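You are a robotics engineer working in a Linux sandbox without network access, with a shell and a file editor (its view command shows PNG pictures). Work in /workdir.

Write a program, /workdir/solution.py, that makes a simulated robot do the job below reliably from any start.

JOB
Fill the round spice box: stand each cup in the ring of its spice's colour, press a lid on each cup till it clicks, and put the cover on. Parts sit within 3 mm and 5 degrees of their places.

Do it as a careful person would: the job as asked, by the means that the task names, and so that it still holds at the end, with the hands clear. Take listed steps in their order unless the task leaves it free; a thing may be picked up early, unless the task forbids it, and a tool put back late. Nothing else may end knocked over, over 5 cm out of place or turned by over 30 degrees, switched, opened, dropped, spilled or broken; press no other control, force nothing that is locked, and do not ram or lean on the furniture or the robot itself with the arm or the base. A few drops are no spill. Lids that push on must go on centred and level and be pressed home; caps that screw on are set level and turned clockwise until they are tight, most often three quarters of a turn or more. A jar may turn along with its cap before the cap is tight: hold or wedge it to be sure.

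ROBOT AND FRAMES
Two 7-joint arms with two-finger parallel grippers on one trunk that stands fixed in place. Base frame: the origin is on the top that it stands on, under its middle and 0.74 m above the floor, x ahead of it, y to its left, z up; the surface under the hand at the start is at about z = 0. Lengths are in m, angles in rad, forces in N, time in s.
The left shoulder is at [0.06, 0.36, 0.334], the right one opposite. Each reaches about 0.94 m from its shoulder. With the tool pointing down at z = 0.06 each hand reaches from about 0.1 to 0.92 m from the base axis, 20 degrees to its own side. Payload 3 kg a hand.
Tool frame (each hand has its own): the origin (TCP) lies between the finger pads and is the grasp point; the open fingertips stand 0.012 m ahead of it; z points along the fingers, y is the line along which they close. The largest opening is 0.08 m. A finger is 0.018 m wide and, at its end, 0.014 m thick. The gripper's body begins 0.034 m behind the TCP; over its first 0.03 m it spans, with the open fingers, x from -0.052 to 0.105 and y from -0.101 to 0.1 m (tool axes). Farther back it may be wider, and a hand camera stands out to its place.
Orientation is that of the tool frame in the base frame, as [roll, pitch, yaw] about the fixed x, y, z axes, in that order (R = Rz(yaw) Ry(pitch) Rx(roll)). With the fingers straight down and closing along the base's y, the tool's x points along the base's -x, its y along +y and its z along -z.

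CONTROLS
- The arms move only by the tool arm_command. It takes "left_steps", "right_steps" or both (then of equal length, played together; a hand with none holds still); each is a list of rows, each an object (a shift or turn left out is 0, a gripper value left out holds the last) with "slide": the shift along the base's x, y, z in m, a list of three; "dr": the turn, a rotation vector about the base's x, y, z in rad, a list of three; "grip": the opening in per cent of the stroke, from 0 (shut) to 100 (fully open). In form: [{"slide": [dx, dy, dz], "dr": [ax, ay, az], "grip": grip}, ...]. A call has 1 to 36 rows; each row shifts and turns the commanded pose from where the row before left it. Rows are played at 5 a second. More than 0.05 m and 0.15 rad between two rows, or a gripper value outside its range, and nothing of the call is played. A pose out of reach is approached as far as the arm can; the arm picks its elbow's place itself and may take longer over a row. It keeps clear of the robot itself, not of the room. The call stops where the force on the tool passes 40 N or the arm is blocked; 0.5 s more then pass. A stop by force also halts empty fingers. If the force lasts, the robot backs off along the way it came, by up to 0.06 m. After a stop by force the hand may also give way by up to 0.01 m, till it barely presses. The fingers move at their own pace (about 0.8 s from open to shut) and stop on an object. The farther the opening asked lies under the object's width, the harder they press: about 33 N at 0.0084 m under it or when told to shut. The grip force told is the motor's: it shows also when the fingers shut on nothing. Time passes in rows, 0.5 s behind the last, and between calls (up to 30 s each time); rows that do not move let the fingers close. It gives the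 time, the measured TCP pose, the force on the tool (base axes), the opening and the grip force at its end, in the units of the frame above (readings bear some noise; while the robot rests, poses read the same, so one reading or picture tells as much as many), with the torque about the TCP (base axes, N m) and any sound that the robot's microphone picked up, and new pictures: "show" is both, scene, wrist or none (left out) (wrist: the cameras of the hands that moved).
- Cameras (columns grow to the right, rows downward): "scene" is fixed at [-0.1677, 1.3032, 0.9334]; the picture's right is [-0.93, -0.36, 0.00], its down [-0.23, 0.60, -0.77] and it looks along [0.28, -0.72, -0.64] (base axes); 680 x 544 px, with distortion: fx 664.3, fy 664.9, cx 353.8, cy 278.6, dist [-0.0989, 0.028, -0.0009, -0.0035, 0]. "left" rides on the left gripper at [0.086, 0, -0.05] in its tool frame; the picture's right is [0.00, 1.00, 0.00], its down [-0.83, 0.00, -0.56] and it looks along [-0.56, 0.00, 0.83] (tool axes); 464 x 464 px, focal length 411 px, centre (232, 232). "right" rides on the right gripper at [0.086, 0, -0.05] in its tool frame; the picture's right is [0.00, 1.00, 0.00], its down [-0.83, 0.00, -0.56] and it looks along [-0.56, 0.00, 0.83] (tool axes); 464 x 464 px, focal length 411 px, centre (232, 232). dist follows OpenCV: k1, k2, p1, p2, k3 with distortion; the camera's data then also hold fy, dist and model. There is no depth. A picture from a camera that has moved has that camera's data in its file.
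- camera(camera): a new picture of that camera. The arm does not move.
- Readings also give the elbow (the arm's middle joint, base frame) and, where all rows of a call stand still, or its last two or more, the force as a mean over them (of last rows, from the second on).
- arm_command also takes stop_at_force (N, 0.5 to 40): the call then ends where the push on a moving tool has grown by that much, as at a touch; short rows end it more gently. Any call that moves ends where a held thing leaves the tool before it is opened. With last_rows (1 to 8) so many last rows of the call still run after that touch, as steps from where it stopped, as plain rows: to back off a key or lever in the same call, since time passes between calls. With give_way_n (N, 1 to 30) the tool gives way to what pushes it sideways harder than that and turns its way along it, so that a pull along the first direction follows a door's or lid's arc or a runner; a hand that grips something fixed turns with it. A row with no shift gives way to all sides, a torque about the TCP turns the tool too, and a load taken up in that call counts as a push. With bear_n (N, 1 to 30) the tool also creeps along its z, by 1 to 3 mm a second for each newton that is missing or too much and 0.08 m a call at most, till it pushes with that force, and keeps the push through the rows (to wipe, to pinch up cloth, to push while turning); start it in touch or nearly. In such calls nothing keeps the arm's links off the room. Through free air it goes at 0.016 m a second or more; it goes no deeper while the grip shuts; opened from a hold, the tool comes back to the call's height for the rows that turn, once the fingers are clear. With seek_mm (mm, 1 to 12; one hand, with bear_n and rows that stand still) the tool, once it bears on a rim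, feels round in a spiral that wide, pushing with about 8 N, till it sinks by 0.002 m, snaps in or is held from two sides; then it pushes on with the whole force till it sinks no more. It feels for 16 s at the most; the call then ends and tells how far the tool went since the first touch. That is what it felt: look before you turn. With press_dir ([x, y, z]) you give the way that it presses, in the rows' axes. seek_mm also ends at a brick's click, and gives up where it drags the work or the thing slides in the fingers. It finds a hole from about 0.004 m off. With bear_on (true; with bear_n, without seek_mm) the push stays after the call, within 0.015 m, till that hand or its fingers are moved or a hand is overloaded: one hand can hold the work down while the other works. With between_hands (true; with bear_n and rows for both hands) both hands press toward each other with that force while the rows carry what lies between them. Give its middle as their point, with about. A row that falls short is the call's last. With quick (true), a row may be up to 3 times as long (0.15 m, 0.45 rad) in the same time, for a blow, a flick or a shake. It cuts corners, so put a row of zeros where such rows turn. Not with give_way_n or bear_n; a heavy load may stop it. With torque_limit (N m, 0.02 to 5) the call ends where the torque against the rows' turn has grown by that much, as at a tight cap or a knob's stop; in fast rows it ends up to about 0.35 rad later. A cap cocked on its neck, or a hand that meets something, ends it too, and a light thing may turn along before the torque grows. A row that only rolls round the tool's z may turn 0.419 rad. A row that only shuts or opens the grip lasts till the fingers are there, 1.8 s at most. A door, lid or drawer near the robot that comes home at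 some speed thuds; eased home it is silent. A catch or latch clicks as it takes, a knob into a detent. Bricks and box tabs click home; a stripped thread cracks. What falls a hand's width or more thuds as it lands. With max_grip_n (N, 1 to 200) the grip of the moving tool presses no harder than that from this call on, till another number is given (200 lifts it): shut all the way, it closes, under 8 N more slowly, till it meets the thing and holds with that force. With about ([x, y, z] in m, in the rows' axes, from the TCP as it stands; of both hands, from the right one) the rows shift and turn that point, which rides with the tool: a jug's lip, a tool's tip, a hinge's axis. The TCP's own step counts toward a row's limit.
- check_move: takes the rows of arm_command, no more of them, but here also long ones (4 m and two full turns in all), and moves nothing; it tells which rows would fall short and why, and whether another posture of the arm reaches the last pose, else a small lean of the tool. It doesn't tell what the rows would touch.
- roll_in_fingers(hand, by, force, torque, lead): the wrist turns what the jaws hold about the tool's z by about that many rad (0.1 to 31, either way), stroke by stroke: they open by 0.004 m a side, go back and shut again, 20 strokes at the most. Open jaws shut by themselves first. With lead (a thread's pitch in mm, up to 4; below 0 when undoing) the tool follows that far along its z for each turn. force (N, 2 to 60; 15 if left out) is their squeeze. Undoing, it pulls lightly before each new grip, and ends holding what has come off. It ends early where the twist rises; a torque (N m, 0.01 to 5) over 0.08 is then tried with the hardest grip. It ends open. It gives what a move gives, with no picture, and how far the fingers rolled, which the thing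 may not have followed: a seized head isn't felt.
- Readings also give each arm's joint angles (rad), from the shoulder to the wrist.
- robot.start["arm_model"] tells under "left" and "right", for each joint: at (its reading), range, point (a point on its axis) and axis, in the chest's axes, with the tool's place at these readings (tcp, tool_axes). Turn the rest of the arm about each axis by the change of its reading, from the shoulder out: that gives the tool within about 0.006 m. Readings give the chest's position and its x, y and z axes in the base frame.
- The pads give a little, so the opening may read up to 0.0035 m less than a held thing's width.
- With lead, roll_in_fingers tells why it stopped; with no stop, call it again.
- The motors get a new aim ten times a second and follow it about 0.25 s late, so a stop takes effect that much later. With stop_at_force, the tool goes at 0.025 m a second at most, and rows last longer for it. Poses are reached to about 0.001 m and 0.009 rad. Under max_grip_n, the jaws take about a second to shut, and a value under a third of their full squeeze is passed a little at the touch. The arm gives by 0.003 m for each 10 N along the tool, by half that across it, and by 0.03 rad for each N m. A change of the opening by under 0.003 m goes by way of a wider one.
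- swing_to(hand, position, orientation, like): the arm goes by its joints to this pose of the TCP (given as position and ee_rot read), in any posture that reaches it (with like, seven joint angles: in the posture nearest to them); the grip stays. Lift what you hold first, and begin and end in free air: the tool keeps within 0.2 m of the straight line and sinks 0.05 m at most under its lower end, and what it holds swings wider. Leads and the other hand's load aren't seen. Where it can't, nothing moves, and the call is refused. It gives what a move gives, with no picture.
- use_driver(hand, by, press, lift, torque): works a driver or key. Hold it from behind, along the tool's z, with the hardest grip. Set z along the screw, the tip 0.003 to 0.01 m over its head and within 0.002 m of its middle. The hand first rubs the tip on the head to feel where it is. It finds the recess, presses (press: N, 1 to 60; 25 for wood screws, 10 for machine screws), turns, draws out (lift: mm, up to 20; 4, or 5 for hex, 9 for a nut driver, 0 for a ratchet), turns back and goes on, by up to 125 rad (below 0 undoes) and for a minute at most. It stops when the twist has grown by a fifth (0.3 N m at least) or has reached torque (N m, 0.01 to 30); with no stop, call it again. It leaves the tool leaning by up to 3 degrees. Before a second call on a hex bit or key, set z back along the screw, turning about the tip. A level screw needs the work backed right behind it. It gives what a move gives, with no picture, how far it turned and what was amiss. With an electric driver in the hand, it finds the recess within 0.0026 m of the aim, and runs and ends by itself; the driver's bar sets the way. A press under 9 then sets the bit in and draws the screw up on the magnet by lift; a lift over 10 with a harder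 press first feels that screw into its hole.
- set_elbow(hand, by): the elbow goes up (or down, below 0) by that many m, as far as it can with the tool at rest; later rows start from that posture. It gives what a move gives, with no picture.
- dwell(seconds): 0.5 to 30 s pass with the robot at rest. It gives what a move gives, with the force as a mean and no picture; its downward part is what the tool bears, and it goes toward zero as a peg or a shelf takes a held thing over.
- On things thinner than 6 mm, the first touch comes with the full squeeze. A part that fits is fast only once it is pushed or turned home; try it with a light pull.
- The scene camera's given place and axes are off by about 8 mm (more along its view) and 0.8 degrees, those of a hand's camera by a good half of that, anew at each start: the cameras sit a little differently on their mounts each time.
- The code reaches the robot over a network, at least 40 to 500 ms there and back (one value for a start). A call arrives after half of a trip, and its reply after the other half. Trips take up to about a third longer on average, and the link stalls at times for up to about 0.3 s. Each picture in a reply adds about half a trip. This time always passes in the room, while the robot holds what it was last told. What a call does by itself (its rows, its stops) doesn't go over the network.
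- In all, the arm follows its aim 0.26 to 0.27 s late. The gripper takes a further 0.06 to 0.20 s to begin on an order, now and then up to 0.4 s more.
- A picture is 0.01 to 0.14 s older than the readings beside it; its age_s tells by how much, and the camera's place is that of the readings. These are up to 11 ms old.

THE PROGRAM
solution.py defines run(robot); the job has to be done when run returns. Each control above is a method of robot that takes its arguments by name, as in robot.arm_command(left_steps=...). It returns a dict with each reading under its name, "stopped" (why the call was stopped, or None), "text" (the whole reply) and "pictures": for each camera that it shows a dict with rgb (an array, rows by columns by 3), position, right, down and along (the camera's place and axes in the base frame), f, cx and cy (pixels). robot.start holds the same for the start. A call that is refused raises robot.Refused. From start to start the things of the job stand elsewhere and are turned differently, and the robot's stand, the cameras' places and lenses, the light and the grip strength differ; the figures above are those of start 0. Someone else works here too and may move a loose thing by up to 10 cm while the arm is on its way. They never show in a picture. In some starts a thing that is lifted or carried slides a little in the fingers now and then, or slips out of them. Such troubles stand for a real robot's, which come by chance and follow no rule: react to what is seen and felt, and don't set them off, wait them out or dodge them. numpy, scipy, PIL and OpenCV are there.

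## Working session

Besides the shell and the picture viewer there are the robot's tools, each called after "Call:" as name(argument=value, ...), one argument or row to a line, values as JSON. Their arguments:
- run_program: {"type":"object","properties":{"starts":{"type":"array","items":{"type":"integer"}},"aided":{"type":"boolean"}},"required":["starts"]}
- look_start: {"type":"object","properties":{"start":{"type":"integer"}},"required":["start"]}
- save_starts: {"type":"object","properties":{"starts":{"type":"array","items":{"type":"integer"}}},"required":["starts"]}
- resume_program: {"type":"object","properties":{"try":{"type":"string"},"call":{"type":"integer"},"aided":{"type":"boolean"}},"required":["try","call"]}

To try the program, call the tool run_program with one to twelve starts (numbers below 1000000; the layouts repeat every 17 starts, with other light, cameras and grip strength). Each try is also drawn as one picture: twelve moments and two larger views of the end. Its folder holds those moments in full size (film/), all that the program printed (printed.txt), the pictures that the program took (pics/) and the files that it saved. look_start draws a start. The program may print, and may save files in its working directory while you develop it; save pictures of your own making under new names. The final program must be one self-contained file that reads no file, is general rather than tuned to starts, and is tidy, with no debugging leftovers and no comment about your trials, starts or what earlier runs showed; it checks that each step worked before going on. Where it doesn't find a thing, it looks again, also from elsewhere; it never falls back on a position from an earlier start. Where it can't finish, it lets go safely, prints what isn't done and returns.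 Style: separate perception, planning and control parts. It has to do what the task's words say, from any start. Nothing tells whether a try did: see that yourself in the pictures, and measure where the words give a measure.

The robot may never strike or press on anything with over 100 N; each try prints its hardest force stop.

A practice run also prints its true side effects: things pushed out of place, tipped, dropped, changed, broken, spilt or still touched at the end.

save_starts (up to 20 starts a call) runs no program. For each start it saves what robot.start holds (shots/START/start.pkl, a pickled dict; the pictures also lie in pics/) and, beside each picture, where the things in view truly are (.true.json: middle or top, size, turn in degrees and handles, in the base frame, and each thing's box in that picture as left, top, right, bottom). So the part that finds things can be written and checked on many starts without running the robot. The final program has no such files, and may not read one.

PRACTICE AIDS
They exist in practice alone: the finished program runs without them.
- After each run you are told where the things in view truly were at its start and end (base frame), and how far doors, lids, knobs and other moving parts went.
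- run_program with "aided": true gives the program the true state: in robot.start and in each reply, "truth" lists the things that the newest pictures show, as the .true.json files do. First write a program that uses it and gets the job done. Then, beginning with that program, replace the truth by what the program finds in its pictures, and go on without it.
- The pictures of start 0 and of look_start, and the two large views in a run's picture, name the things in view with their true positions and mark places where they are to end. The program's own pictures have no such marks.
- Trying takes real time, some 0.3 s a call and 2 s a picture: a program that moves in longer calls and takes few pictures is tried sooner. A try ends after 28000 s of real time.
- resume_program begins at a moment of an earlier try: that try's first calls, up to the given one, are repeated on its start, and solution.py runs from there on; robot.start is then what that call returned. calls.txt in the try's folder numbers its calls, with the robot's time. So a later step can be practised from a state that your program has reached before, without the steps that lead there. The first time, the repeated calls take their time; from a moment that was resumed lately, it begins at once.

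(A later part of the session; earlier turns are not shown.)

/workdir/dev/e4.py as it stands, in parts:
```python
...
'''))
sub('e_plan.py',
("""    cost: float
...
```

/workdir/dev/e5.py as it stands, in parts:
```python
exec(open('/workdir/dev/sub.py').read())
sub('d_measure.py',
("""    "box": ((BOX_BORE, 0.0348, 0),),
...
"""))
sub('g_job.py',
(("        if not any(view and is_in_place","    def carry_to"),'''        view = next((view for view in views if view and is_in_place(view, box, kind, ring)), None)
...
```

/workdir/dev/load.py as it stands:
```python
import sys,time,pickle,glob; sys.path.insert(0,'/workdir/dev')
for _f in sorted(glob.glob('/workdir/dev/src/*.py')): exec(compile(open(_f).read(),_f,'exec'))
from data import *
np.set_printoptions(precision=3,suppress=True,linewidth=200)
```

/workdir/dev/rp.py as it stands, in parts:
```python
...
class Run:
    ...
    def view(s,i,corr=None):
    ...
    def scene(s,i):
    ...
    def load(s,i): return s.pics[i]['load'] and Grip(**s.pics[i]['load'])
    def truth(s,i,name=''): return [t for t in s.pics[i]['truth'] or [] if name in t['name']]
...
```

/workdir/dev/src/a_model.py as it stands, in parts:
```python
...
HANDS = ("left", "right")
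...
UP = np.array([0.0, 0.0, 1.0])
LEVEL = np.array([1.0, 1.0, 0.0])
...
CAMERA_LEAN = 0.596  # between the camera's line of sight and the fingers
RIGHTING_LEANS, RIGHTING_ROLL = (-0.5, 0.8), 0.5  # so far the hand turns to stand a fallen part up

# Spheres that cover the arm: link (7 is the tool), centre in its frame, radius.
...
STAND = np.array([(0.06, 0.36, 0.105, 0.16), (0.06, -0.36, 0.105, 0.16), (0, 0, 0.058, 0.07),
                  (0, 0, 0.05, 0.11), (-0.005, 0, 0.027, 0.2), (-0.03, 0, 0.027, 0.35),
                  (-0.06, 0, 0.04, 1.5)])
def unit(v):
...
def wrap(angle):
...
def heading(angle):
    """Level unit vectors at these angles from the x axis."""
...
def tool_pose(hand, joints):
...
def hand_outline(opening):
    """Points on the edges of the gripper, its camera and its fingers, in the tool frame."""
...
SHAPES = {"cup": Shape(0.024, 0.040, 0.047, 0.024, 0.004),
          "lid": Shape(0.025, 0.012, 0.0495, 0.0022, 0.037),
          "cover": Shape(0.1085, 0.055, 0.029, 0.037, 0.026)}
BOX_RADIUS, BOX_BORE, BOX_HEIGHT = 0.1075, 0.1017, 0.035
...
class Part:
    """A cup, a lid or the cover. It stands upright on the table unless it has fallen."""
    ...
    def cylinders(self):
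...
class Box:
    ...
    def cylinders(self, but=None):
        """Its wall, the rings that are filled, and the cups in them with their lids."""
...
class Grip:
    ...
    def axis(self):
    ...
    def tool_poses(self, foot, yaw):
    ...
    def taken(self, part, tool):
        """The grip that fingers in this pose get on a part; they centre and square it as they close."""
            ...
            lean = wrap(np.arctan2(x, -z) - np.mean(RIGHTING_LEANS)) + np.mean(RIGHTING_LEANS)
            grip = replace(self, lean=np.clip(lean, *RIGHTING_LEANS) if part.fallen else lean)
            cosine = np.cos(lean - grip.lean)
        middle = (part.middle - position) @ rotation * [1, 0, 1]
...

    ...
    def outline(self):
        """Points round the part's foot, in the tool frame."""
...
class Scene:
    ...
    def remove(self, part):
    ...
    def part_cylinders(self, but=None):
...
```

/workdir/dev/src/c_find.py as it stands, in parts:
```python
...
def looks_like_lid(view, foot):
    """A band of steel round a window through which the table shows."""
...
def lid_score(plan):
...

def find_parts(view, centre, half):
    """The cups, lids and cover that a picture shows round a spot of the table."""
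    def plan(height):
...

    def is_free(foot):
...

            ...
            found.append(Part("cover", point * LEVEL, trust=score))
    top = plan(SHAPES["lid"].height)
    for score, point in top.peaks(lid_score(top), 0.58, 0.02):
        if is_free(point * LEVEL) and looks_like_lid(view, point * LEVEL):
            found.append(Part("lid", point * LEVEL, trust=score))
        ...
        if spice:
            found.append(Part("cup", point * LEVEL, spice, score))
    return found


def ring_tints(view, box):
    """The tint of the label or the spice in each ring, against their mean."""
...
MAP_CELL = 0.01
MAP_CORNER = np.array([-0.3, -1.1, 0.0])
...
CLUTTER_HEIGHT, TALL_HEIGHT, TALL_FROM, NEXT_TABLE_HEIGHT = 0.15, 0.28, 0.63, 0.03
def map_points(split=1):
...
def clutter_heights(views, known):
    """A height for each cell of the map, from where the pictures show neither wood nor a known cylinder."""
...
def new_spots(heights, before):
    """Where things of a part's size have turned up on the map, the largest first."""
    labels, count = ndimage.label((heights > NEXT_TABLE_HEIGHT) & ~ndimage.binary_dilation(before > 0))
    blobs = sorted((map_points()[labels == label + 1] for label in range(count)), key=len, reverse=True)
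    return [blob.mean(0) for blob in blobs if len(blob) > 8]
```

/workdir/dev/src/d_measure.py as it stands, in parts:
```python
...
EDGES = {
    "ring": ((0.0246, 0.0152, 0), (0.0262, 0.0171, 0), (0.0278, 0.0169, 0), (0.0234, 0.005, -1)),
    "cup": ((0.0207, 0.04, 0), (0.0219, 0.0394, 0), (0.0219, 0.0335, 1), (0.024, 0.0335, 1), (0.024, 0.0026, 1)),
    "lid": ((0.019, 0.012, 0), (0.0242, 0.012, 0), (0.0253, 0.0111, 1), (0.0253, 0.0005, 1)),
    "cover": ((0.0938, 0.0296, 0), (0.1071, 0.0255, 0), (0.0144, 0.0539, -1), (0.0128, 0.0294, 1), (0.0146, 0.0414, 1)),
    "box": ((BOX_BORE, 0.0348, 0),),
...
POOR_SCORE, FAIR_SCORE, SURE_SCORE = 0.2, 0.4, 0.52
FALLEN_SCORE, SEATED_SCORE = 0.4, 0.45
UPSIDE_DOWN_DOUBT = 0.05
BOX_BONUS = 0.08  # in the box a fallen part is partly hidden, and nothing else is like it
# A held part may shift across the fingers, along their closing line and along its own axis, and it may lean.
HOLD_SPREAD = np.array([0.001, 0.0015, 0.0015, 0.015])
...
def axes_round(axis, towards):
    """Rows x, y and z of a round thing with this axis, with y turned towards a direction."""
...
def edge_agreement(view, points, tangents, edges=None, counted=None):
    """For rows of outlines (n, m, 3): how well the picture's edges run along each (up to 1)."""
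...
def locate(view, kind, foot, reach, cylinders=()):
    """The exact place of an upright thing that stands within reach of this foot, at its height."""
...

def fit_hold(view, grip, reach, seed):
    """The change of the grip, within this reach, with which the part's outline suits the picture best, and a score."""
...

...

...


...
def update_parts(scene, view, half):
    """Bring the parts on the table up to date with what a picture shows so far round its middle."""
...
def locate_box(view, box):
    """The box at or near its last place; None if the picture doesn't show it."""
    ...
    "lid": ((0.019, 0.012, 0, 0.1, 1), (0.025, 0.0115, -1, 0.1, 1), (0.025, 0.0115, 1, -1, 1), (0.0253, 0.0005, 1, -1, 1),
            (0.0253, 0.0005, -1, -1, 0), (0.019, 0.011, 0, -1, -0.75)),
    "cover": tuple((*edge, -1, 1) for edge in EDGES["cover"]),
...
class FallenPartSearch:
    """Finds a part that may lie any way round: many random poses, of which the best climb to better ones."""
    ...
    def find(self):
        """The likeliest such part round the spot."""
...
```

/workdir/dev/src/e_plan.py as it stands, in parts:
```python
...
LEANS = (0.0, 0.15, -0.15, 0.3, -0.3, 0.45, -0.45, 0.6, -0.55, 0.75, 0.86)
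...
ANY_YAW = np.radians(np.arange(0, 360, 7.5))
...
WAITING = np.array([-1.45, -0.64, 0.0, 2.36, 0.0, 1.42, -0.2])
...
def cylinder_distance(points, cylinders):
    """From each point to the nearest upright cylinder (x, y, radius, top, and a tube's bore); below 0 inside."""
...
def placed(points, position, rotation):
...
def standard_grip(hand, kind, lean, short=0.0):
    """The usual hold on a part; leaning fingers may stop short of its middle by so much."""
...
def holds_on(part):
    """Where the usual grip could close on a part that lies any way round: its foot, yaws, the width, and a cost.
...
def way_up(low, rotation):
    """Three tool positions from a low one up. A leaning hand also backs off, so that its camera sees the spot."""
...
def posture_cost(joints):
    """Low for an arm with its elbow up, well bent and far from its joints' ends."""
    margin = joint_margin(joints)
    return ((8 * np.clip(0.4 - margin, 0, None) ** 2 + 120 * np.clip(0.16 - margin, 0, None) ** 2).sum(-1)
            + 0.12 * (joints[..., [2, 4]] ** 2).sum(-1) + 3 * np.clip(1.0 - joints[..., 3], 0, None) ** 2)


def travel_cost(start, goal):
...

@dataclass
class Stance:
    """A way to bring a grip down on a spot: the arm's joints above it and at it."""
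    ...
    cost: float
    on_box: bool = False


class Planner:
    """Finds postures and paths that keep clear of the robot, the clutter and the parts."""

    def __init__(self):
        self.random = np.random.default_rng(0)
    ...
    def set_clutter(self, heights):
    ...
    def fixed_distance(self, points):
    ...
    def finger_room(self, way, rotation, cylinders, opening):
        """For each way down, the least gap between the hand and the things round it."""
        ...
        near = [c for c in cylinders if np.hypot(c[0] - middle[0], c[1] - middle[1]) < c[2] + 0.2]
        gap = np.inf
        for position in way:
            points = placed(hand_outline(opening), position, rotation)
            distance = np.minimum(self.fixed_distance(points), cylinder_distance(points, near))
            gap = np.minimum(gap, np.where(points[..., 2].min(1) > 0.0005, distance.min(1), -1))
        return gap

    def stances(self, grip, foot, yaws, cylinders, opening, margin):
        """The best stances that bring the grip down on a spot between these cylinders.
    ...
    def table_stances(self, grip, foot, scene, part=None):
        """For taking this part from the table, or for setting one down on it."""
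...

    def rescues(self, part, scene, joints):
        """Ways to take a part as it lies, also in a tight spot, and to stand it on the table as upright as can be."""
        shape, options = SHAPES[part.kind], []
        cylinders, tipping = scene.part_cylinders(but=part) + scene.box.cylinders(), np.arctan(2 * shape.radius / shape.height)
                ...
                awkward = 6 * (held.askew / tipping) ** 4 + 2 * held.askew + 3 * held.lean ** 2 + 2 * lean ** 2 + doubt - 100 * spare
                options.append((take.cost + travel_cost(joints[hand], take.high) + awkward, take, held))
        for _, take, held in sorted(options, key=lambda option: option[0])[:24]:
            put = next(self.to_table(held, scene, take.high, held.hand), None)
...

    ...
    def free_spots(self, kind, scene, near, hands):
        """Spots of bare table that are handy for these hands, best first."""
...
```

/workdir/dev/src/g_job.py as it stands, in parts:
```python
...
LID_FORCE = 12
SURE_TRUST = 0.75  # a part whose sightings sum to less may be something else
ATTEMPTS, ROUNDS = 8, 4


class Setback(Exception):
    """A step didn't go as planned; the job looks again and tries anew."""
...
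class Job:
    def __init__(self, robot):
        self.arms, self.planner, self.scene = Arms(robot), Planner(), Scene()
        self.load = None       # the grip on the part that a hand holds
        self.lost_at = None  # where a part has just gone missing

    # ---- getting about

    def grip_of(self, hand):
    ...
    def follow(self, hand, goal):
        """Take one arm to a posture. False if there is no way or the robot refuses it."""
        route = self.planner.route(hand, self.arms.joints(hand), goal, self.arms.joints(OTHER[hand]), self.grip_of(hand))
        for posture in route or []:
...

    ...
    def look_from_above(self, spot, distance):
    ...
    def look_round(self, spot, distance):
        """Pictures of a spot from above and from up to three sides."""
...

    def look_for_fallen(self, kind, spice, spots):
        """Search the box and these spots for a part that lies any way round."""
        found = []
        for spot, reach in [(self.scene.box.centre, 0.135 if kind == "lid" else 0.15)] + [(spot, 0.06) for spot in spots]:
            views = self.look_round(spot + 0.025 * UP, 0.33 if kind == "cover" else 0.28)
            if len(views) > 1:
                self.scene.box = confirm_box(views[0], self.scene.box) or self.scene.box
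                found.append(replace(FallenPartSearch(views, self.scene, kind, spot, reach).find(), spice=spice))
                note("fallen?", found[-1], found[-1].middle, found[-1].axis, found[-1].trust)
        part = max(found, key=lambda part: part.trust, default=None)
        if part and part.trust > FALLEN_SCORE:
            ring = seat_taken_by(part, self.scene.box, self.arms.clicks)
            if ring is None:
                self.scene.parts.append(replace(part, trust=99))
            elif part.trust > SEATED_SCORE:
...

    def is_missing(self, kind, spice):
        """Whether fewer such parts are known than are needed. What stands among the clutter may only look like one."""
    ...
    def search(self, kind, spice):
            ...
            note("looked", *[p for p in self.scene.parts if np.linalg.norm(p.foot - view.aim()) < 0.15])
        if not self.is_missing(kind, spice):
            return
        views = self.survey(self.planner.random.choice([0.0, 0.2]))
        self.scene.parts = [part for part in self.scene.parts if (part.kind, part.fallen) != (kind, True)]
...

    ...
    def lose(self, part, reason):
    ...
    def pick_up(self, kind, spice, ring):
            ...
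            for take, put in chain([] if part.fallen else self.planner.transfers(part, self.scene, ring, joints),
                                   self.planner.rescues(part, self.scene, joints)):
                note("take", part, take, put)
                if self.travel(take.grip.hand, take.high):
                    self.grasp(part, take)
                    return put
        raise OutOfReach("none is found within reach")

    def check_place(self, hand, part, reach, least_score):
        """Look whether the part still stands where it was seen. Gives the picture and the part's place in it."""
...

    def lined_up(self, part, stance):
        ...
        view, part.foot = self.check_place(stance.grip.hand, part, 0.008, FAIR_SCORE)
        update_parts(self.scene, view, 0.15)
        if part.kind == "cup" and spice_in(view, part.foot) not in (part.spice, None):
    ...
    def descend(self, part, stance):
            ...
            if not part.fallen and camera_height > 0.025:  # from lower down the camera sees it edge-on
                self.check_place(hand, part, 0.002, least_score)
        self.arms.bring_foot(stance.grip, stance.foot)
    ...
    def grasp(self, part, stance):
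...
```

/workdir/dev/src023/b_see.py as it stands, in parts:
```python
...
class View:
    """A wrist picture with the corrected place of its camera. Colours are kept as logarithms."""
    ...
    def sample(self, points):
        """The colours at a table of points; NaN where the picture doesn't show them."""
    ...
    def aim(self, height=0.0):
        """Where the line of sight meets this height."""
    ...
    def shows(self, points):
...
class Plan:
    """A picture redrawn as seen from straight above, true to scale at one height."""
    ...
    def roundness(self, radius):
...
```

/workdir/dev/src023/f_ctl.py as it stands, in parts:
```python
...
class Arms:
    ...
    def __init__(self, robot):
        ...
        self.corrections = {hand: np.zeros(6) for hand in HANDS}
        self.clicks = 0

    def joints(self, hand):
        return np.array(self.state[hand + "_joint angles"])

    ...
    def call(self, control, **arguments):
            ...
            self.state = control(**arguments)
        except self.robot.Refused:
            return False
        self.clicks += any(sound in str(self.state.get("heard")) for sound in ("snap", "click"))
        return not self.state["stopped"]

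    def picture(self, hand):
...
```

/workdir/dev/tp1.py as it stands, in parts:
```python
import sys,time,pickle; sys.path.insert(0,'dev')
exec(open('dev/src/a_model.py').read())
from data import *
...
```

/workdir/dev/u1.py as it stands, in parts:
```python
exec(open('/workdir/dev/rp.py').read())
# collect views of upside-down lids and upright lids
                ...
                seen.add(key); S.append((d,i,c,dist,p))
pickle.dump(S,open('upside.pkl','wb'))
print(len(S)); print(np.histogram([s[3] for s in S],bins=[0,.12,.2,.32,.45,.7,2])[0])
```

```bash
cd /workdir/dev; cat > u2.py <<'E'
exec(open('/workdir/dev/rp.py').read())
S=pickle.load(open('upside.pkl','rb'))
def V(p): return View(p['hand'],dict(p['pic'],rgb=cv2.imdecode(p['pic']['rgb'],1)),p['tool'],p['opening'],p['corr'])
EDGES['up']=((0.0228,0.012,0),(0.0253,0.012,0),(0.0253,0.0005,1))
rs=np.arange(0.017,0.0275,0.0006); hs=(0.0005,0.002,0.004,0.008,0.011,0.012)
acc={1:[],-1:[]}
for d,i,c,dist,p in S:
    if dist>0.33: continue
    v=V(p); fix=locate(v,'up',c*LEVEL,0.003)
    if fix.shown<.9 or fix.score<.35: continue
    fr=axes_round(UP,v.position-fix.foot)
    slant=np.arccos(unit(v.position-fix.foot)[2])
    if slant<0.3: continue
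    for half in (1,-1):
        out=heading(half*np.linspace(0.4,np.pi-.4,30))@fr
        acc[half].append([[edge_agreement(v,(fix.foot+r*out+h*UP)[None],np.cross(UP,out)[None])[0] for r in rs] for h in hs])
np.set_printoptions(precision=2,suppress=True,linewidth=200)
print(rs*1e3)
for half in acc: print(half,len(acc[half])); print(np.mean(acc[half],0))
E
python3 u2.py
```

```text
[17.  17.6 18.2 18.8 19.4 20.  20.6 21.2 21.8 22.4 23.  23.6 24.2 24.8 25.4 26.  26.6 27.2]
1 40
[[0.28 0.36 0.39 0.35 0.35 0.36 0.31 0.26 0.24 0.24 0.23 0.23 0.3  0.46 0.41 0.22 0.22 0.27]
 [0.2  0.29 0.4  0.4  0.34 0.35 0.37 0.33 0.27 0.25 0.23 0.23 0.22 0.27 0.49 0.37 0.21 0.24]
 [0.11 0.14 0.27 0.42 0.43 0.33 0.35 0.38 0.38 0.32 0.27 0.24 0.21 0.2  0.27 0.39 0.38 0.28]
 [0.19 0.15 0.1  0.11 0.17 0.28 0.4  0.46 0.39 0.29 0.36 0.46 0.41 0.26 0.17 0.18 0.22 0.25]
 [0.23 0.2  0.18 0.16 0.15 0.16 0.15 0.17 0.32 0.53 0.48 0.2  0.29 0.61 0.51 0.19 0.13 0.16]
 [0.22 0.21 0.19 0.18 0.17 0.16 0.16 0.14 0.2  0.36 0.54 0.43 0.15 0.38 0.7  0.38 0.14 0.13]]
-1 40
[[0.1  0.11 0.21 0.35 0.44 0.45 0.35 0.29 0.27 0.25 0.29 0.32 0.37 0.37 0.31 0.29 0.29 0.3 ]
 [0.16 0.27 0.38 0.5  0.44 0.34 0.28 0.26 0.26 0.28 0.38 0.41 0.32 0.26 0.28 0.31 0.33 0.36]
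 [0.43 0.5  0.43 0.35 0.25 0.3  0.28 0.27 0.42 0.4  0.28 0.24 0.28 0.31 0.35 0.41 0.44 0.43]
 [0.33 0.29 0.27 0.3  0.36 0.4  0.33 0.22 0.19 0.22 0.36 0.53 0.57 0.46 0.34 0.33 0.4  0.46]
 [0.34 0.36 0.33 0.27 0.24 0.19 0.16 0.32 0.67 0.7  0.35 0.28 0.4  0.36 0.46 0.61 0.46 0.2 ]
 [0.34 0.32 0.29 0.22 0.15 0.17 0.41 0.69 0.59 0.33 0.37 0.42 0.29 0.5  0.67 0.39 0.14 0.06]]
```

```bash
cd /workdir/dev; cat > u3.py <<'E'
exec(open('/workdir/dev/rp.py').read())
S=pickle.load(open('upside.pkl','rb'))
def V(p): return View(p['hand'],dict(p['pic'],rgb=cv2.imdecode(p['pic']['rgb'],1)),p['tool'],p['opening'],p['corr'])
EDGES['up']=((0.0226,0.0115,0),(0.0253,0.012,0),(0.019,0.002,-1),(0.0253,0.002,1))
np.set_printoptions(precision=2,suppress=True,linewidth=200)
def feats(v,c):
    a,b=locate(v,'lid',c*LEVEL,0.004),locate(v,'up',c*LEVEL,0.004)
    if b.shown<.9: return
    pl=Plan(v,c*LEVEL+0.012*UP,0.04,0.0012); m=slice(30,37)
    up=0.4*pl.brightening(0.0222)-0.4*pl.brightening(0.0255)
    return [np.linalg.norm(v.position-c),a.score,b.score,b.score-a.score,lid_score(pl)[m,m].max(),up[m,m].max(),pl.roundness(0.025)[m,m].max(),looks_like_lid(v,a.foot)]
A=np.array([f for d,i,c,dist,p in S[::2] if (f:=feats(V(p),c))],float)
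B=[]
for d in ('024_start25/','024_start27/','024_start31/','024_start32/','024_start30/','024_start34/'):
    R=Run(d)
    for i in range(24,min(150,len(R.pics)),2):
        T=[t for t in R.truth(i,'lid') if t['tilt']<1 and t['centre'][2]<0.008]
        if T and R.pics[i]['corr'].any():
            v=R.view(i); T.sort(key=lambda t:np.linalg.norm(np.array(t['centre'])-v.position))
            if (f:=feats(v,np.array(T[0]['centre']))): B.append(f)
B=np.array(B,float)
for n,X in (('upturned',A),('upright',B)):
    for lo,hi in ((0,.2),(.2,.33),(.33,.47),(.47,.8)):
        Y=X[(X[:,0]>lo)&(X[:,0]<=hi)]
        if len(Y): print(n,lo,len(Y),*[np.percentile(Y[:,k],[0,10,50,90,100]) for k in (1,2,3,4,5)],Y[:,7].mean().round(2))
E
python3 u3.py
```

```text
upturned 0 6 [0.27 0.32 0.38 0.4  0.4 ] [0.42 0.49 0.57 0.6  0.62] [0.15 0.15 0.19 0.22 0.23] [0.31 0.34 0.44 0.52 0.54] [0.51 0.56 0.76 0.77 0.77] 1.0
upturned 0.2 21 [0.29 0.32 0.43 0.46 0.5 ] [0.37 0.38 0.59 0.65 0.65] [0.05 0.05 0.16 0.22 0.23] [0.09 0.16 0.39 0.51 0.65] [0.44 0.5  0.69 0.75 0.78] 1.0
upturned 0.33 14 [0.39 0.42 0.46 0.5  0.52] [0.42 0.47 0.54 0.61 0.61] [-0.01  0.    0.09  0.12  0.15] [0.03 0.16 0.35 0.67 0.74] [0.5  0.56 0.71 0.75 0.76] 0.86
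upturned 0.47 24 [0.35 0.43 0.47 0.53 0.54] [0.36 0.41 0.46 0.55 0.57] [-0.08 -0.05 -0.    0.05  0.08] [-0.02  0.09  0.3   0.42  0.68] [0.39 0.48 0.65 0.75 0.77] 1.0
upright 0 65 [0.52 0.62 0.74 0.8  0.83] [0.23 0.28 0.33 0.38 0.44] [-0.55 -0.47 -0.4  -0.29 -0.23] [0.5  0.7  0.93 0.97 0.98] [0.14 0.26 0.36 0.49 0.54] 1.0
upright 0.2 5 [0.27 0.43 0.7  0.75 0.78] [0.19 0.25 0.39 0.42 0.43] [-0.39 -0.37 -0.3  -0.16 -0.08] [0.2  0.38 0.81 0.95 0.98] [0.16 0.22 0.36 0.42 0.42] 1.0
upright 0.33 8 [0.35 0.51 0.62 0.68 0.68] [0.25 0.35 0.45 0.49 0.49] [-0.24 -0.21 -0.18 -0.11 -0.1 ] [0.66 0.84 0.97 0.99 1.  ] [0.24 0.25 0.32 0.38 0.44] 0.88
upright 0.47 50 [0.46 0.53 0.65 0.74 0.8 ] [0.39 0.43 0.51 0.56 0.6 ] [-0.24 -0.21 -0.13 -0.09 -0.05] [0.68 0.82 0.97 0.99 0.99] [0.24 0.27 0.36 0.43 0.53] 1.0
```

```bash
cd /workdir/dev; cat > u4.py <<'E'
exec(open('/workdir/dev/rp.py').read())
import collections
S=pickle.load(open('upside.pkl','rb'))
def V(p): return View(p['hand'],dict(p['pic'],rgb=cv2.imdecode(p['pic']['rgb'],1)),p['tool'],p['opening'],p['corr'])
np.set_printoptions(precision=2,suppress=True,linewidth=200)
def ups(v,centre,half,found):
    pl=Plan(v,np.r_[centre[:2],0.012],half,0.0012)
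    return [(s,p*LEVEL) for s,p in pl.peaks(0.5*pl.brightening(0.0222)-0.5*pl.brightening(0.0255),0.6,0.02) if all(np.linalg.norm(p*LEVEL-q.foot)>SHAPES[q.kind].radius+0.012 for q in found) and looks_like_lid(v,p*LEVEL)]
C=collections.Counter(); sc=[]
for d,i,c,dist,p in S[::3]:
    v=V(p)
    if not v.shows(c+0.026*heading(np.arange(8)*.8)).all(): continue
    f=[q for q in find_parts(v,c,0.06) if np.linalg.norm(q.foot-c*LEVEL)<0.025]
    u=ups(v,c,0.06,f); sc+=[s for s,_ in u]
    C[(tuple(q.spice+q.kind for q in f),len(u))]+=1
print(C,np.percentile(sc,[0,10,50,90]))
n=0
for d in ('019_start3','019_start7','019_start12','022_start4','022_start8','023_start20','023_start22','023_start26','024_start32','024_start30','024_start34'):
    try: R=Run(d+'/')
    except Exception: continue
    for i in list(range(0,12))+list(range(24,100,6)):
        if i>=len(R.pics): break
        v=R.view(i,R.pics[-1]['corr'] if R.pics[-1]['hand']==R.pics[i]['hand'] else None); half=0.33 if i<12 else 0.15; n+=1
        u=ups(v,v.aim(),half,[])
        if u:
            f=find_parts(v,v.aim(),half); sc=R.scene(i)
            for s,p in ups(v,v.aim(),half,f):
                T=min(R.truth(i),key=lambda t:np.linalg.norm((np.array(t['centre'])-p)[:2]),default=None)
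                if sc.box is None or np.linalg.norm(p-sc.box.centre)>0.118: print(d,i,round(s,2),p,T and (T['name'],T['centre']))
print(n)
E
time python3 u4.py
```

```text
Counter({((), 1): 44, ((), 0): 7, (('lid',), 0): 2}) [0.62 0.66 0.85 0.96]
244
real	0m39.632s
user	0m38.419s
sys	0m1.835s
```

```bash
cd /workdir/dev; cp -r src src024; python3 - <<'E'
exec(open('/workdir/dev/sub.py').read())
sub('a_model.py',
("RIGHTING_LEANS, RIGHTING_ROLL = (-0.5, 0.8), 0.5  # so far the hand turns to stand a fallen part up\n",
 "RIGHTING_LEANS, RIGHTING_ROLL = (-0.5, 0.8), 0.5  # so far the hand turns to stand a fallen part up\n"
 "OVERTURNING_LEANS = (-0.7, 1.0)  # and so far to stand an upturned lid on its edge, which it holds higher up\n"),
("""            grip = replace(self, lean=np.clip(lean, *RIGHTING_LEANS) if part.fallen else lean)
""","""            limits = OVERTURNING_LEANS if part.kind == "lid" and part.axis[2] < -0.9 else RIGHTING_LEANS
            grip = replace(self, lean=np.clip(lean, *limits) if part.fallen else lean)
"""))
sub('c_find.py',
("""            found.append(Part("cup", point * LEVEL, spice, score))
""","""            found.append(Part("cup", point * LEVEL, spice, score))
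    for score, point in lids.peaks(upturned_lid_score(lids), 0.62, 0.02):
        if is_free(point * LEVEL) and looks_like_lid(view, point * LEVEL):
            found.append(Part("lid", point * LEVEL, trust=score))
"""),
("""    top = plan(SHAPES["lid"].height)
    for score, point in top.peaks(lid_score(top), 0.58, 0.02):
""","""    lids = plan(SHAPES["lid"].height)
    for score, point in lids.peaks(lid_score(lids), 0.58, 0.02):
"""),
("""def find_parts(""","""def upturned_lid_score(plan):
    return 0.5 * plan.brightening(0.0222) - 0.5 * plan.brightening(0.0255)


def find_parts("""),
("""    \"\"\"Where things of a part's size have turned up on the map, the largest first.\"\"\"
    labels, count = ndimage.label((heights > NEXT_TABLE_HEIGHT) & ~ndimage.binary_dilation(before > 0))
    blobs = sorted((map_points()[labels == label + 1] for label in range(count)), key=len, reverse=True)
    return [blob.mean(0) for blob in blobs if len(blob) > 8]
""","""    \"\"\"Where things of a part's size have turned up on the map, in front of the clutter at the back.\"\"\"
    labels, count = ndimage.label((heights > NEXT_TABLE_HEIGHT) & ~ndimage.binary_dilation(before > 0))
    blobs = [map_points()[labels == label + 1] for label in range(count)]
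    return [blob.mean(0) for blob in blobs if len(blob) > 8 and blob[:, 0].mean() < TALL_FROM + 0.04]
"""))
sub('d_measure.py',
("""    "cover": ((0.0938,""","""    "upturned lid": ((0.0226, 0.0115, 0), (0.0253, 0.012, 0), (0.019, 0.002, -1), (0.0253, 0.002, 1)),
    "cover": ((0.0938,"""),
("FALLEN_SCORE, SEATED_SCORE = 0.4, 0.45","FALLEN_SCORE, SEATED_SCORE, CONCLUSIVE_SCORE = 0.4, 0.45, 0.48"),
("""(0.0253, 0.0005, -1, -1, 0), (0.019, 0.011, 0, -1, -0.75)),""","""(0.0253, 0.0005, -1, -1, 0), (0.0226, 0.0005, 0, -1, -0.6), (0.019, 0.01, -1, -1, -0.6)),"""),
("""def fit_hold(""","""def upturned_lid_at(view, foot, reach):
    \"\"\"The lid near this spot of the table as a fallen part, if it lies upside down; else None.\"\"\"
    upright, upturned = (locate(view, kind, foot, reach) for kind in ("lid", "upturned lid"))
    if upturned.score < max(upright.score, FAIR_SCORE):
        return None
    return Part("lid", upturned.foot + SHAPES["lid"].height * UP, trust=CERTAIN, fallen=True, axis=-UP)


def fit_hold("""),
("UPSIDE_DOWN_DOUBT = 0.05\n","UPSIDE_DOWN_DOUBT = 0.05\nSURE_TRUST, CERTAIN = 0.75, 99  # a part whose sightings sum to less than the first may be something else\n"))
sub('e_plan.py',
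("""        gap = np.inf
        for position in way:
            points = placed(hand_outline(opening), position, rotation)
            distance = np.minimum(self.fixed_distance(points), cylinder_distance(points, near))
""","""        outline, gap = hand_outline(opening), np.inf
        body = outline[:, 2] < -0.03  # only the fingers may go into the box
        for position in way:
            points = placed(outline, position, rotation)
            distance = np.minimum(self.fixed_distance(points), cylinder_distance(points, near))
            distance[:, body] = np.minimum(distance[:, body], cylinder_distance(points[:, body], [c[:4] for c in near if c[4:]]))
"""),
("""    \"\"\"Low for an arm with its elbow up, well bent and far from its joints' ends.\"\"\"
""","""    \"\"\"Low for an arm with its elbow up and well bent, its forearm not twisted, and far from its joints' ends.\"\"\"
"""),
("""+ 3 * np.clip(1.0 - joints[..., 3], 0, None) ** 2)""","""+ 3 * np.clip(1.0 - joints[..., 3], 0, None) ** 2
            + 6 * np.clip(np.abs(joints[..., 4]) - 1.7, 0, None) ** 2)"""),
("""    def rescues(self, part, scene, joints):
        \"\"\"Ways to take a part as it lies, also in a tight spot, and to stand it on the table as upright as can be.\"\"\"
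""","""    def rescues(self, part, scene, joints, failed):
        \"\"\"Ways to take a part as it lies, also in a tight spot, and to stand it on the table as upright as can be.

        Those that are like a stance that has failed come later.
        \"\"\"
"""),
("""                options.append((take.cost + travel_cost(joints[hand], take.high) + awkward, take, held))
""","""                awkward += 3 * sum(take.is_like(stance) for stance in failed)
                options.append((take.cost + travel_cost(joints[hand], take.high) + awkward, take, held))
"""),
("""    on_box: bool = False

""","""    on_box: bool = False

    def is_like(self, other):
        return (np.linalg.norm(self.foot - other.foot) < 0.015 and abs(wrap(self.yaw - other.yaw)) < 0.4
                and abs(self.grip.lean - other.grip.lean) < 0.2)

"""))
sub('f_ctl.py',
("""        self.clicks = 0

""","""        self.clicks = 0
        self.refusals = 0  # in a row

"""),
("""        except self.robot.Refused:
            return False
""","""        except self.robot.Refused:
            self.refusals += 1
            return False
        self.refusals = 0
"""))
sub('g_job.py',
("SURE_TRUST = 0.75  # a part whose sightings sum to less may be something else\nATTEMPTS, ROUNDS = 8, 4\n","ATTEMPTS, ROUNDS, MOST_SEARCHES = 8, 4, 12\n"),
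("""        self.load = None       # the grip on the part that a hand holds
        self.lost_at = None  # where a part has just gone missing
""","""        self.load = None     # the grip on the part that a hand holds
        self.lost_at = None  # where a part has just gone missing
        self.failed = []     # the stances from which a part wasn't got
        self.searches = 0    # for parts that have fallen
"""),
("""        route = self.planner.route(hand, self.arms.joints(hand), goal""","""        if self.arms.refusals > 3:  # the robot finds no way out of this posture; a step up gives it another one
            self.arms.slide(hand, [self.arms.pose(hand)[0] + 0.03 * UP], stop_at_force=GUARD_FORCE)
        route = self.planner.route(hand, self.arms.joints(hand), goal"""),
(("    def look_for_fallen(","        part = max(found"),'''    def look_for_fallen(self, kind, spice, spots):
        """Search round these spots, in their order, for a part that lies any way round."""
        found = []
        for spot in spots:
            views = self.look_round(spot + 0.025 * UP, 0.33 if kind == "cover" else 0.28)
            if len(views) > 1:
                reach = BOX_RADIUS + SHAPES["cup"].height - 0.012 * (kind == "lid") if spot is self.scene.box.centre else 0.06
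                self.scene.box = locate_box(views[0], self.scene.box) or self.scene.box
                found.append(replace(FallenPartSearch(views, self.scene, kind, spot, reach).find(), spice=spice))
                note("fallen?", found[-1], found[-1].middle, found[-1].axis, found[-1].trust)
                if found[-1].trust > CONCLUSIVE_SCORE:
                    break
'''),
("trust=99","trust=CERTAIN"))
E
grep -n "look_for_fallen\|lost_at" src/g_job.py
```

```text
37:        self.lost_at = None  # where a part has just gone missing
155:    def look_for_fallen(self, kind, spice, spots):
182:        view, self.lost_at = self.lost_at is not None and self.look_from_above(self.lost_at * LEVEL, 0.4), None
197:            self.look_for_fallen(kind, spice, new_spots(heights, self.planner.heights)[:2])
212:        self.lost_at = part.foot
217:            self.lost_at, self.load = self.load.foot_at(self.arms.pose(self.load.hand)), None
313:            self.lost_at = foot
361:            return self.look_for_fallen(kind, "", [])
382:            self.lost_at = seat
423:                if not self.load and (self.lost_at is not None or not self.scene.matching(kind, spice)):
444:                    self.lost_at = self.scene.box.centre
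```

```bash
cd /workdir/dev; python3 - <<'E'
exec(open('/workdir/dev/sub.py').read())
sub('e_plan.py',
("""@dataclass
class Stance:""",'''def search_areas(kind, box, lost_at=None, spots=()):
    """Where to look for a fallen part, as middles and radii: the box and two spots beside it, the likeliest first."""
    near = box.centre if lost_at is None else lost_at * LEVEL
    spots = [*spots] + [near] * all(np.linalg.norm(spot - near) > 0.04 for spot in spots)

    def remoteness(area):
        return np.linalg.norm(area[0] - near) - area[1] / 2

    beside = sorted(((spot, 0.06) for spot in spots if np.linalg.norm(spot - box.centre) > BOX_RADIUS), key=remoteness)
    return sorted([(box.centre, 0.135 if kind == "lid" else 0.15)] + beside[:2], key=remoteness)


@dataclass
class Stance:'''))
sub('g_job.py',
("""    def look_for_fallen(self, kind, spice, spots):
        \"\"\"Search round these spots, in their order, for a part that lies any way round.\"\"\"
        found = []
        for spot in spots:
""","""    def look_for_fallen(self, kind, spice, areas):
        \"\"\"Search these areas, in their order, for a part that lies any way round.\"\"\"
        found = []
        for spot, reach in areas:
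"""),
("""                reach = BOX_RADIUS + SHAPES["cup"].height - 0.012 * (kind == "lid") if spot is self.scene.box.centre else 0.06
""",""),
("""        view, self.lost_at = self.lost_at is not None and self.look_from_above(self.lost_at * LEVEL, 0.4), None
""","""        lost_at, self.lost_at = self.lost_at, None
        view = lost_at is not None and self.look_from_above(lost_at * LEVEL, 0.4)
"""),
("""        if not self.is_missing(kind, spice):
            return
""","""        if not self.is_missing(kind, spice) or self.searches >= MOST_SEARCHES:
            return
        self.searches += 1
"""),
("""            self.look_for_fallen(kind, spice, new_spots(heights, self.planner.heights)[:2])
""","""            self.look_for_fallen(kind, spice, search_areas(kind, self.scene.box, lost_at, new_spots(heights, self.planner.heights)))
"""),
("""self.look_for_fallen(kind, "", [])""","""self.look_for_fallen(kind, "", search_areas(kind, self.scene.box))"""),
("# for parts that have fallen","# of the whole table"),
("ATTEMPTS, ROUNDS, MOST_SEARCHES = 8, 4, 12","ATTEMPTS, ROUNDS, MOST_SEARCHES = 8, 4, 16"),
("self.planner.rescues(part, self.scene, joints))","self.planner.rescues(part, self.scene, joints, self.failed))"),
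("""                    self.grasp(part, take)
                    return put
""","""                    self.failed.append(take)
                    self.grasp(part, take)
                    self.failed.pop()
                    return put
"""),
(("    def check_place(","        update_parts(self.scene, view, 0.15)"),'''    def check_place(self, view, part, reach, least_score):
        """Where the picture shows the part, which should still stand about where it was seen."""
        fix = locate(view, part.kind, part.foot, reach)
        note("place", fix, (fix.foot - part.foot) * 1e3)
        if fix.score < least_score:
            self.lose(part, "it isn't where it was seen")
        return fix.foot

    def lined_up(self, part, stance):
        """The stance moved to where a picture from above the part shows it."""
        view = self.arms.picture(stance.grip.hand)
        upturned = part.kind == "lid" and upturned_lid_at(view, part.foot, 0.008)
        if upturned:
            self.scene.remove(part)
            self.scene.parts.append(upturned)
            raise Setback("it lies upside down")
        part.foot = self.check_place(view, part, 0.008, FAIR_SCORE)
'''),
("self.check_place(hand, part, 0.002, least_score)","self.check_place(self.arms.picture(hand), part, 0.002, least_score)"))
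E
cat load.py; cat > u5.py <<'E'
exec(open('/workdir/dev/rp.py').read())
import time
np.set_printoptions(precision=3,suppress=True,linewidth=200)
for d,i,spot in (('024_start25/',147,(0.5,-0.07)),('024_start27/',127,(0.23,-0.1)),('024_start31/',189,(0.48,0.11))):
    R=Run(d); sc=R.scene(i); T=[t for t in R.truth(i,'lid') if t['tilt']>170][0]
    views=[R.view(k) for k in range(i,i+4)]
    t=time.time(); p=FallenPartSearch(views,sc,'lid',np.r_[spot,0],0.06).find(); print(d,T['centre'],p.middle,p.axis,round(p.trust,2),round(time.time()-t))
    pl=Planner(); s0=R.scene(24); vs=[R.view(k,[q['corr'] for q in R.pics[24:] if q['hand']==R.pics[k]['hand']][0]) for k in range(12)]
    pl.set_clutter(clutter_heights(vs,s0.cylinders()+list(STAND)))
    part=Part('lid',np.array(T['centre'])+0.006*UP,trust=99,fallen=True,axis=-UP); sc.parts.append(part)
    t=time.time()
    for n,(take,put) in zip(range(3),pl.rescues(part,sc,{h:WAITING for h in HANDS},[])):
        print('  ',take.grip.hand,take.grip.lean,round(take.yaw,2),take.foot,'->',round(put.grip.lean,2),round(put.grip.askew,2),put.foot,tool_pose(put.grip.hand,put.low)[0],round(time.time()-t))
E
./build.sh dev/x.py; python3 u5.py
```

```text
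import sys,time,pickle,glob; sys.path.insert(0,'/workdir/dev')
for _f in sorted(glob.glob('/workdir/dev/src/*.py')): exec(compile(open(_f).read(),_f,'exec'))
from data import *
np.set_printoptions(precision=3,suppress=True,linewidth=200)
2088 solution.py
024_start25/ [0.507, -0.071, 0.006] [ 0.506 -0.071  0.006] [-0.012 -0.023 -1.   ] 0.58 41
024_start27/ [0.233, -0.1, 0.006] [ 0.239 -0.093  0.013] [-0.048  0.161  0.986] 0.28 35
   left 0.86 5.37 [ 0.233 -0.1    0.   ] -> -0.7 1.58 [ 0.26 -0.22  0.  ] [[ 0.269 -0.225  0.03 ]] 5
   left 0.86 5.24 [ 0.233 -0.1    0.   ] -> -0.7 1.58 [ 0.26 -0.22  0.  ] [[ 0.269 -0.225  0.03 ]] 6
   left 0.86 5.24 [ 0.233 -0.1    0.   ] -> -0.7 1.58 [ 0.26 -0.22  0.  ] [[ 0.269 -0.225  0.03 ]] 6
024_start31/ [0.472, 0.103, 0.006] [0.472 0.103 0.011] [0.239 0.018 0.971] 0.37 34
   left 0.86 4.06 [0.472 0.103 0.   ] -> -0.7 1.58 [ 0.48 -0.02  0.  ] [[ 0.487 -0.029  0.03 ]] 4
   left 0.86 4.06 [0.472 0.103 0.   ] -> -0.7 1.58 [ 0.48 -0.02  0.  ] [[ 0.487 -0.029  0.03 ]] 4
   left 0.86 4.06 [0.472 0.103 0.   ] -> -0.7 1.58 [ 0.48 -0.02  0.  ] [[ 0.487 -0.029  0.03 ]] 4
```

```bash
cd /workdir/dev; cat > u6.py <<'E'
exec(open('/workdir/dev/rp.py').read())
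d,i='024_start25/',147
R=Run(d); sc=R.scene(i); T=[t for t in R.truth(i,'lid') if t['tilt']>170][0]
pl=Planner(); s0=R.scene(24); vs=[R.view(k,[q['corr'] for q in R.pics[24:] if q['hand']==R.pics[k]['hand']][0]) for k in range(12)]
pl.set_clutter(clutter_heights(vs,s0.cylinders()+list(STAND)))
print([(p.kind,p.foot.round(3).tolist()) for p in sc.parts],sc.box.centre)
part=Part('lid',np.array(T['centre'])+0.006*UP,trust=99,fallen=True,axis=-UP); sc.parts.append(part)
cyl=sc.part_cylinders(but=part)+sc.box.cylinders()
for foot,yaws,width,doubt in holds_on(part):
  for hand in HANDS:
    print(hand,foot,[(l,len(pl.stances(standard_grip(hand,'lid',l),foot,yaws,cyl,width+0.014,0.03))) for l in LEANS])
for hand in HANDS:
  for l in (-0.55,-0.45,-0.3,0.6,0.75,0.86):
    g=standard_grip(hand,'lid',l); h=g.taken(part,g.tool_poses(part.middle*LEVEL,0.))
    print(hand,l,round(h.lean,2),round(h.askew,2),[len(pl.table_stances(h,s,sc)) for s in pl.free_spots('lid',sc,part.foot,{hand})], ((hand_outline(0.067)-h.foot)@h.axis).min().round(4))
E
python3 u6.py
```

```text
[('cover', [0.408, 0.193, 0.0])] [ 0.336 -0.06   0.   ]
left [ 0.507 -0.071  0.   ] [(0.0, 9), (0.15, 0), (-0.15, 9), (0.3, 0), (-0.3, 0), (0.45, 0), (-0.45, 0), (0.6, 0), (-0.55, 0), (0.75, 0), (0.86, 0)]
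right [ 0.507 -0.071  0.   ] [(0.0, 10), (0.15, 0), (-0.15, 13), (0.3, 0), (-0.3, 0), (0.45, 0), (-0.45, 0), (0.6, 0), (-0.55, 0), (0.75, 0), (0.86, 0)]
left [ 0.507 -0.071  0.   ] [(0.0, 7), (0.15, 0), (-0.15, 8), (0.3, 0), (-0.3, 0), (0.45, 0), (-0.45, 0), (0.6, 0), (-0.55, 0), (0.75, 0), (0.86, 0)]
right [ 0.507 -0.071  0.   ] [(0.0, 10), (0.15, 0), (-0.15, 13), (0.3, 0), (-0.3, 0), (0.45, 0), (-0.45, 0), (0.6, 0), (-0.55, 0), (0.75, 0), (0.86, 0)]
left -0.55 1.0 1.59 [0, 0, 0] 0.0074
left -0.45 1.0 1.69 [0, 0, 0] 0.0084
left -0.3 1.0 1.84 [6, 12, 13] 0.0091
left 0.6 -0.7 1.84 [14, 14, 14] 0.0064
left 0.75 -0.7 1.69 [14, 14, 14] 0.0054
left 0.86 -0.7 1.58 [14, 14, 14] 0.0042
right -0.55 1.0 1.59 [0, 0, 0] 0.0074
right -0.45 1.0 1.69 [0, 0, 0] 0.0084
right -0.3 1.0 1.84 [14, 14, 14] 0.0091
right 0.6 -0.7 1.84 [14, 14, 14] 0.0064
right 0.75 -0.7 1.69 [14, 14, 14] 0.0054
right 0.86 -0.7 1.58 [14, 14, 14] 0.0042
```

```bash
cd /workdir/dev; cat >> u6.py <<'E'
foot=part.middle*LEVEL
for l in (0,0.15,0.86):
    g=standard_grip('right','lid',l); low,rot=g.tool_poses(foot,ANY_YAW[::4]); print(l,pl.finger_room(way_up(low,rot),rot,cyl,0.0635)*1e3)
c=((foot-MAP_CORNER)/MAP_CELL).astype(int); print((pl.heights[c[0]-8:c[0]+9,c[1]-8:c[1]+9]*100).astype(int))
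E
python3 u6.py | tail -21
```

```text
right 0.86 -0.7 1.58 [14, 14, 14] 0.0042
0 [ 11.    -18.651 -46.103 -47.    -46.103 -50.629 -58.    -50.629 -46.103 -47.    -46.103 -18.651]
0.15 [-19.113 -34.391 -55.107 -47.    -40.996 -39.584 -45.247 -39.584 -40.996 -47.    -55.107 -34.391]
0.86 [ -85.888 -115.151 -101.817  -47.     -25.296   -6.077   -7.226   -9.032  -25.296  -47.    -101.817 -115.151]
[[ 0  0  0  0  0  0  0  0  0  0  0  0  0  0  0  0  0]
 [ 0  0  0  0  0  0  0  0  0  0  0  0  0  0  0  0  0]
 [ 0  0  0  0  0  0  0  0  0  0  0  0  0  0  0  0  0]
 [ 0  0  0  0  0  0  0  0  0  0  0  0  0  0  0  0  0]
 [ 0  0  0  0  0  0  0  0  0  0  0  0  0  0  0  0  0]
 [ 0  0  0  0  0  0  0  0  0  0  0  0  0  0  0  0  0]
 [ 0  0  0  0  0  0  0  0  0  0  0  0  0  0  0  0  0]
 [ 0  0  0  0  0  0  0  0  0  0  0  0  0  0  0  0  0]
 [ 0  0  0  0  0  0  0  0  0  0  0  0  0  0  0  0  0]
 [ 0  0  0  0  0  0  0  0  0  0  0  0  0  0  0  0  0]
 [ 0  0  0  0  0  0  0  0  0  0  0  0  0  0  0  0  0]
 [ 0  0  0  0  0  0  0  0  0  0  0  0  0  0  0  0  0]
 [ 0  0  0  0  0  0  0  0  0  0  0  0  0  0  0  0  0]
 [ 0  0  0  0  0  0  0  0  0  0  0  0  0  0  0  0  0]
 [ 0  0  0  0  0  0  0  0  0  0  0  0  0  0  0  0  0]
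 [18 18 18 18 18 18 18 18 18 18 18 18 18 18 18 18 18]
 [20 20 20 20 20 20 20 20 20 20 20 20 20 20 20 20 20]]
```

```bash
cd /workdir/dev; cat > u7.py <<'E'
exec(open('/workdir/dev/rp.py').read())
R=Run('024_start25/'); s0=R.scene(24); vs=[R.view(k,[q['corr'] for q in R.pics[24:] if q['hand']==R.pics[k]['hand']][0]) for k in range(12)]
H=clutter_heights(vs,s0.cylinders()+list(STAND))
pts=map_points(4); M=np.nanmedian([np.exp(v.sample(pts))-8 for v in vs],0); M=np.nan_to_num(M).clip(0,255).astype(np.uint8)[...,::-1].copy()
h=cv2.resize(H,None,fx=4,fy=4,interpolation=cv2.INTER_NEAREST)
for lv,c in ((0.02,(255,0,0)),(0.1,(0,255,0)),(0.27,(0,0,255))):
    cs,_=cv2.findContours((h>lv).astype(np.uint8),cv2.RETR_LIST,cv2.CHAIN_APPROX_NONE); cv2.drawContours(M,cs,-1,c,1)
cv2.imwrite('a.png',cv2.resize(M[::-1,::-1],None,fx=1.5,fy=1.5))
E
python3 u7.py 2>/dev/null
```

```text
(no output)
```

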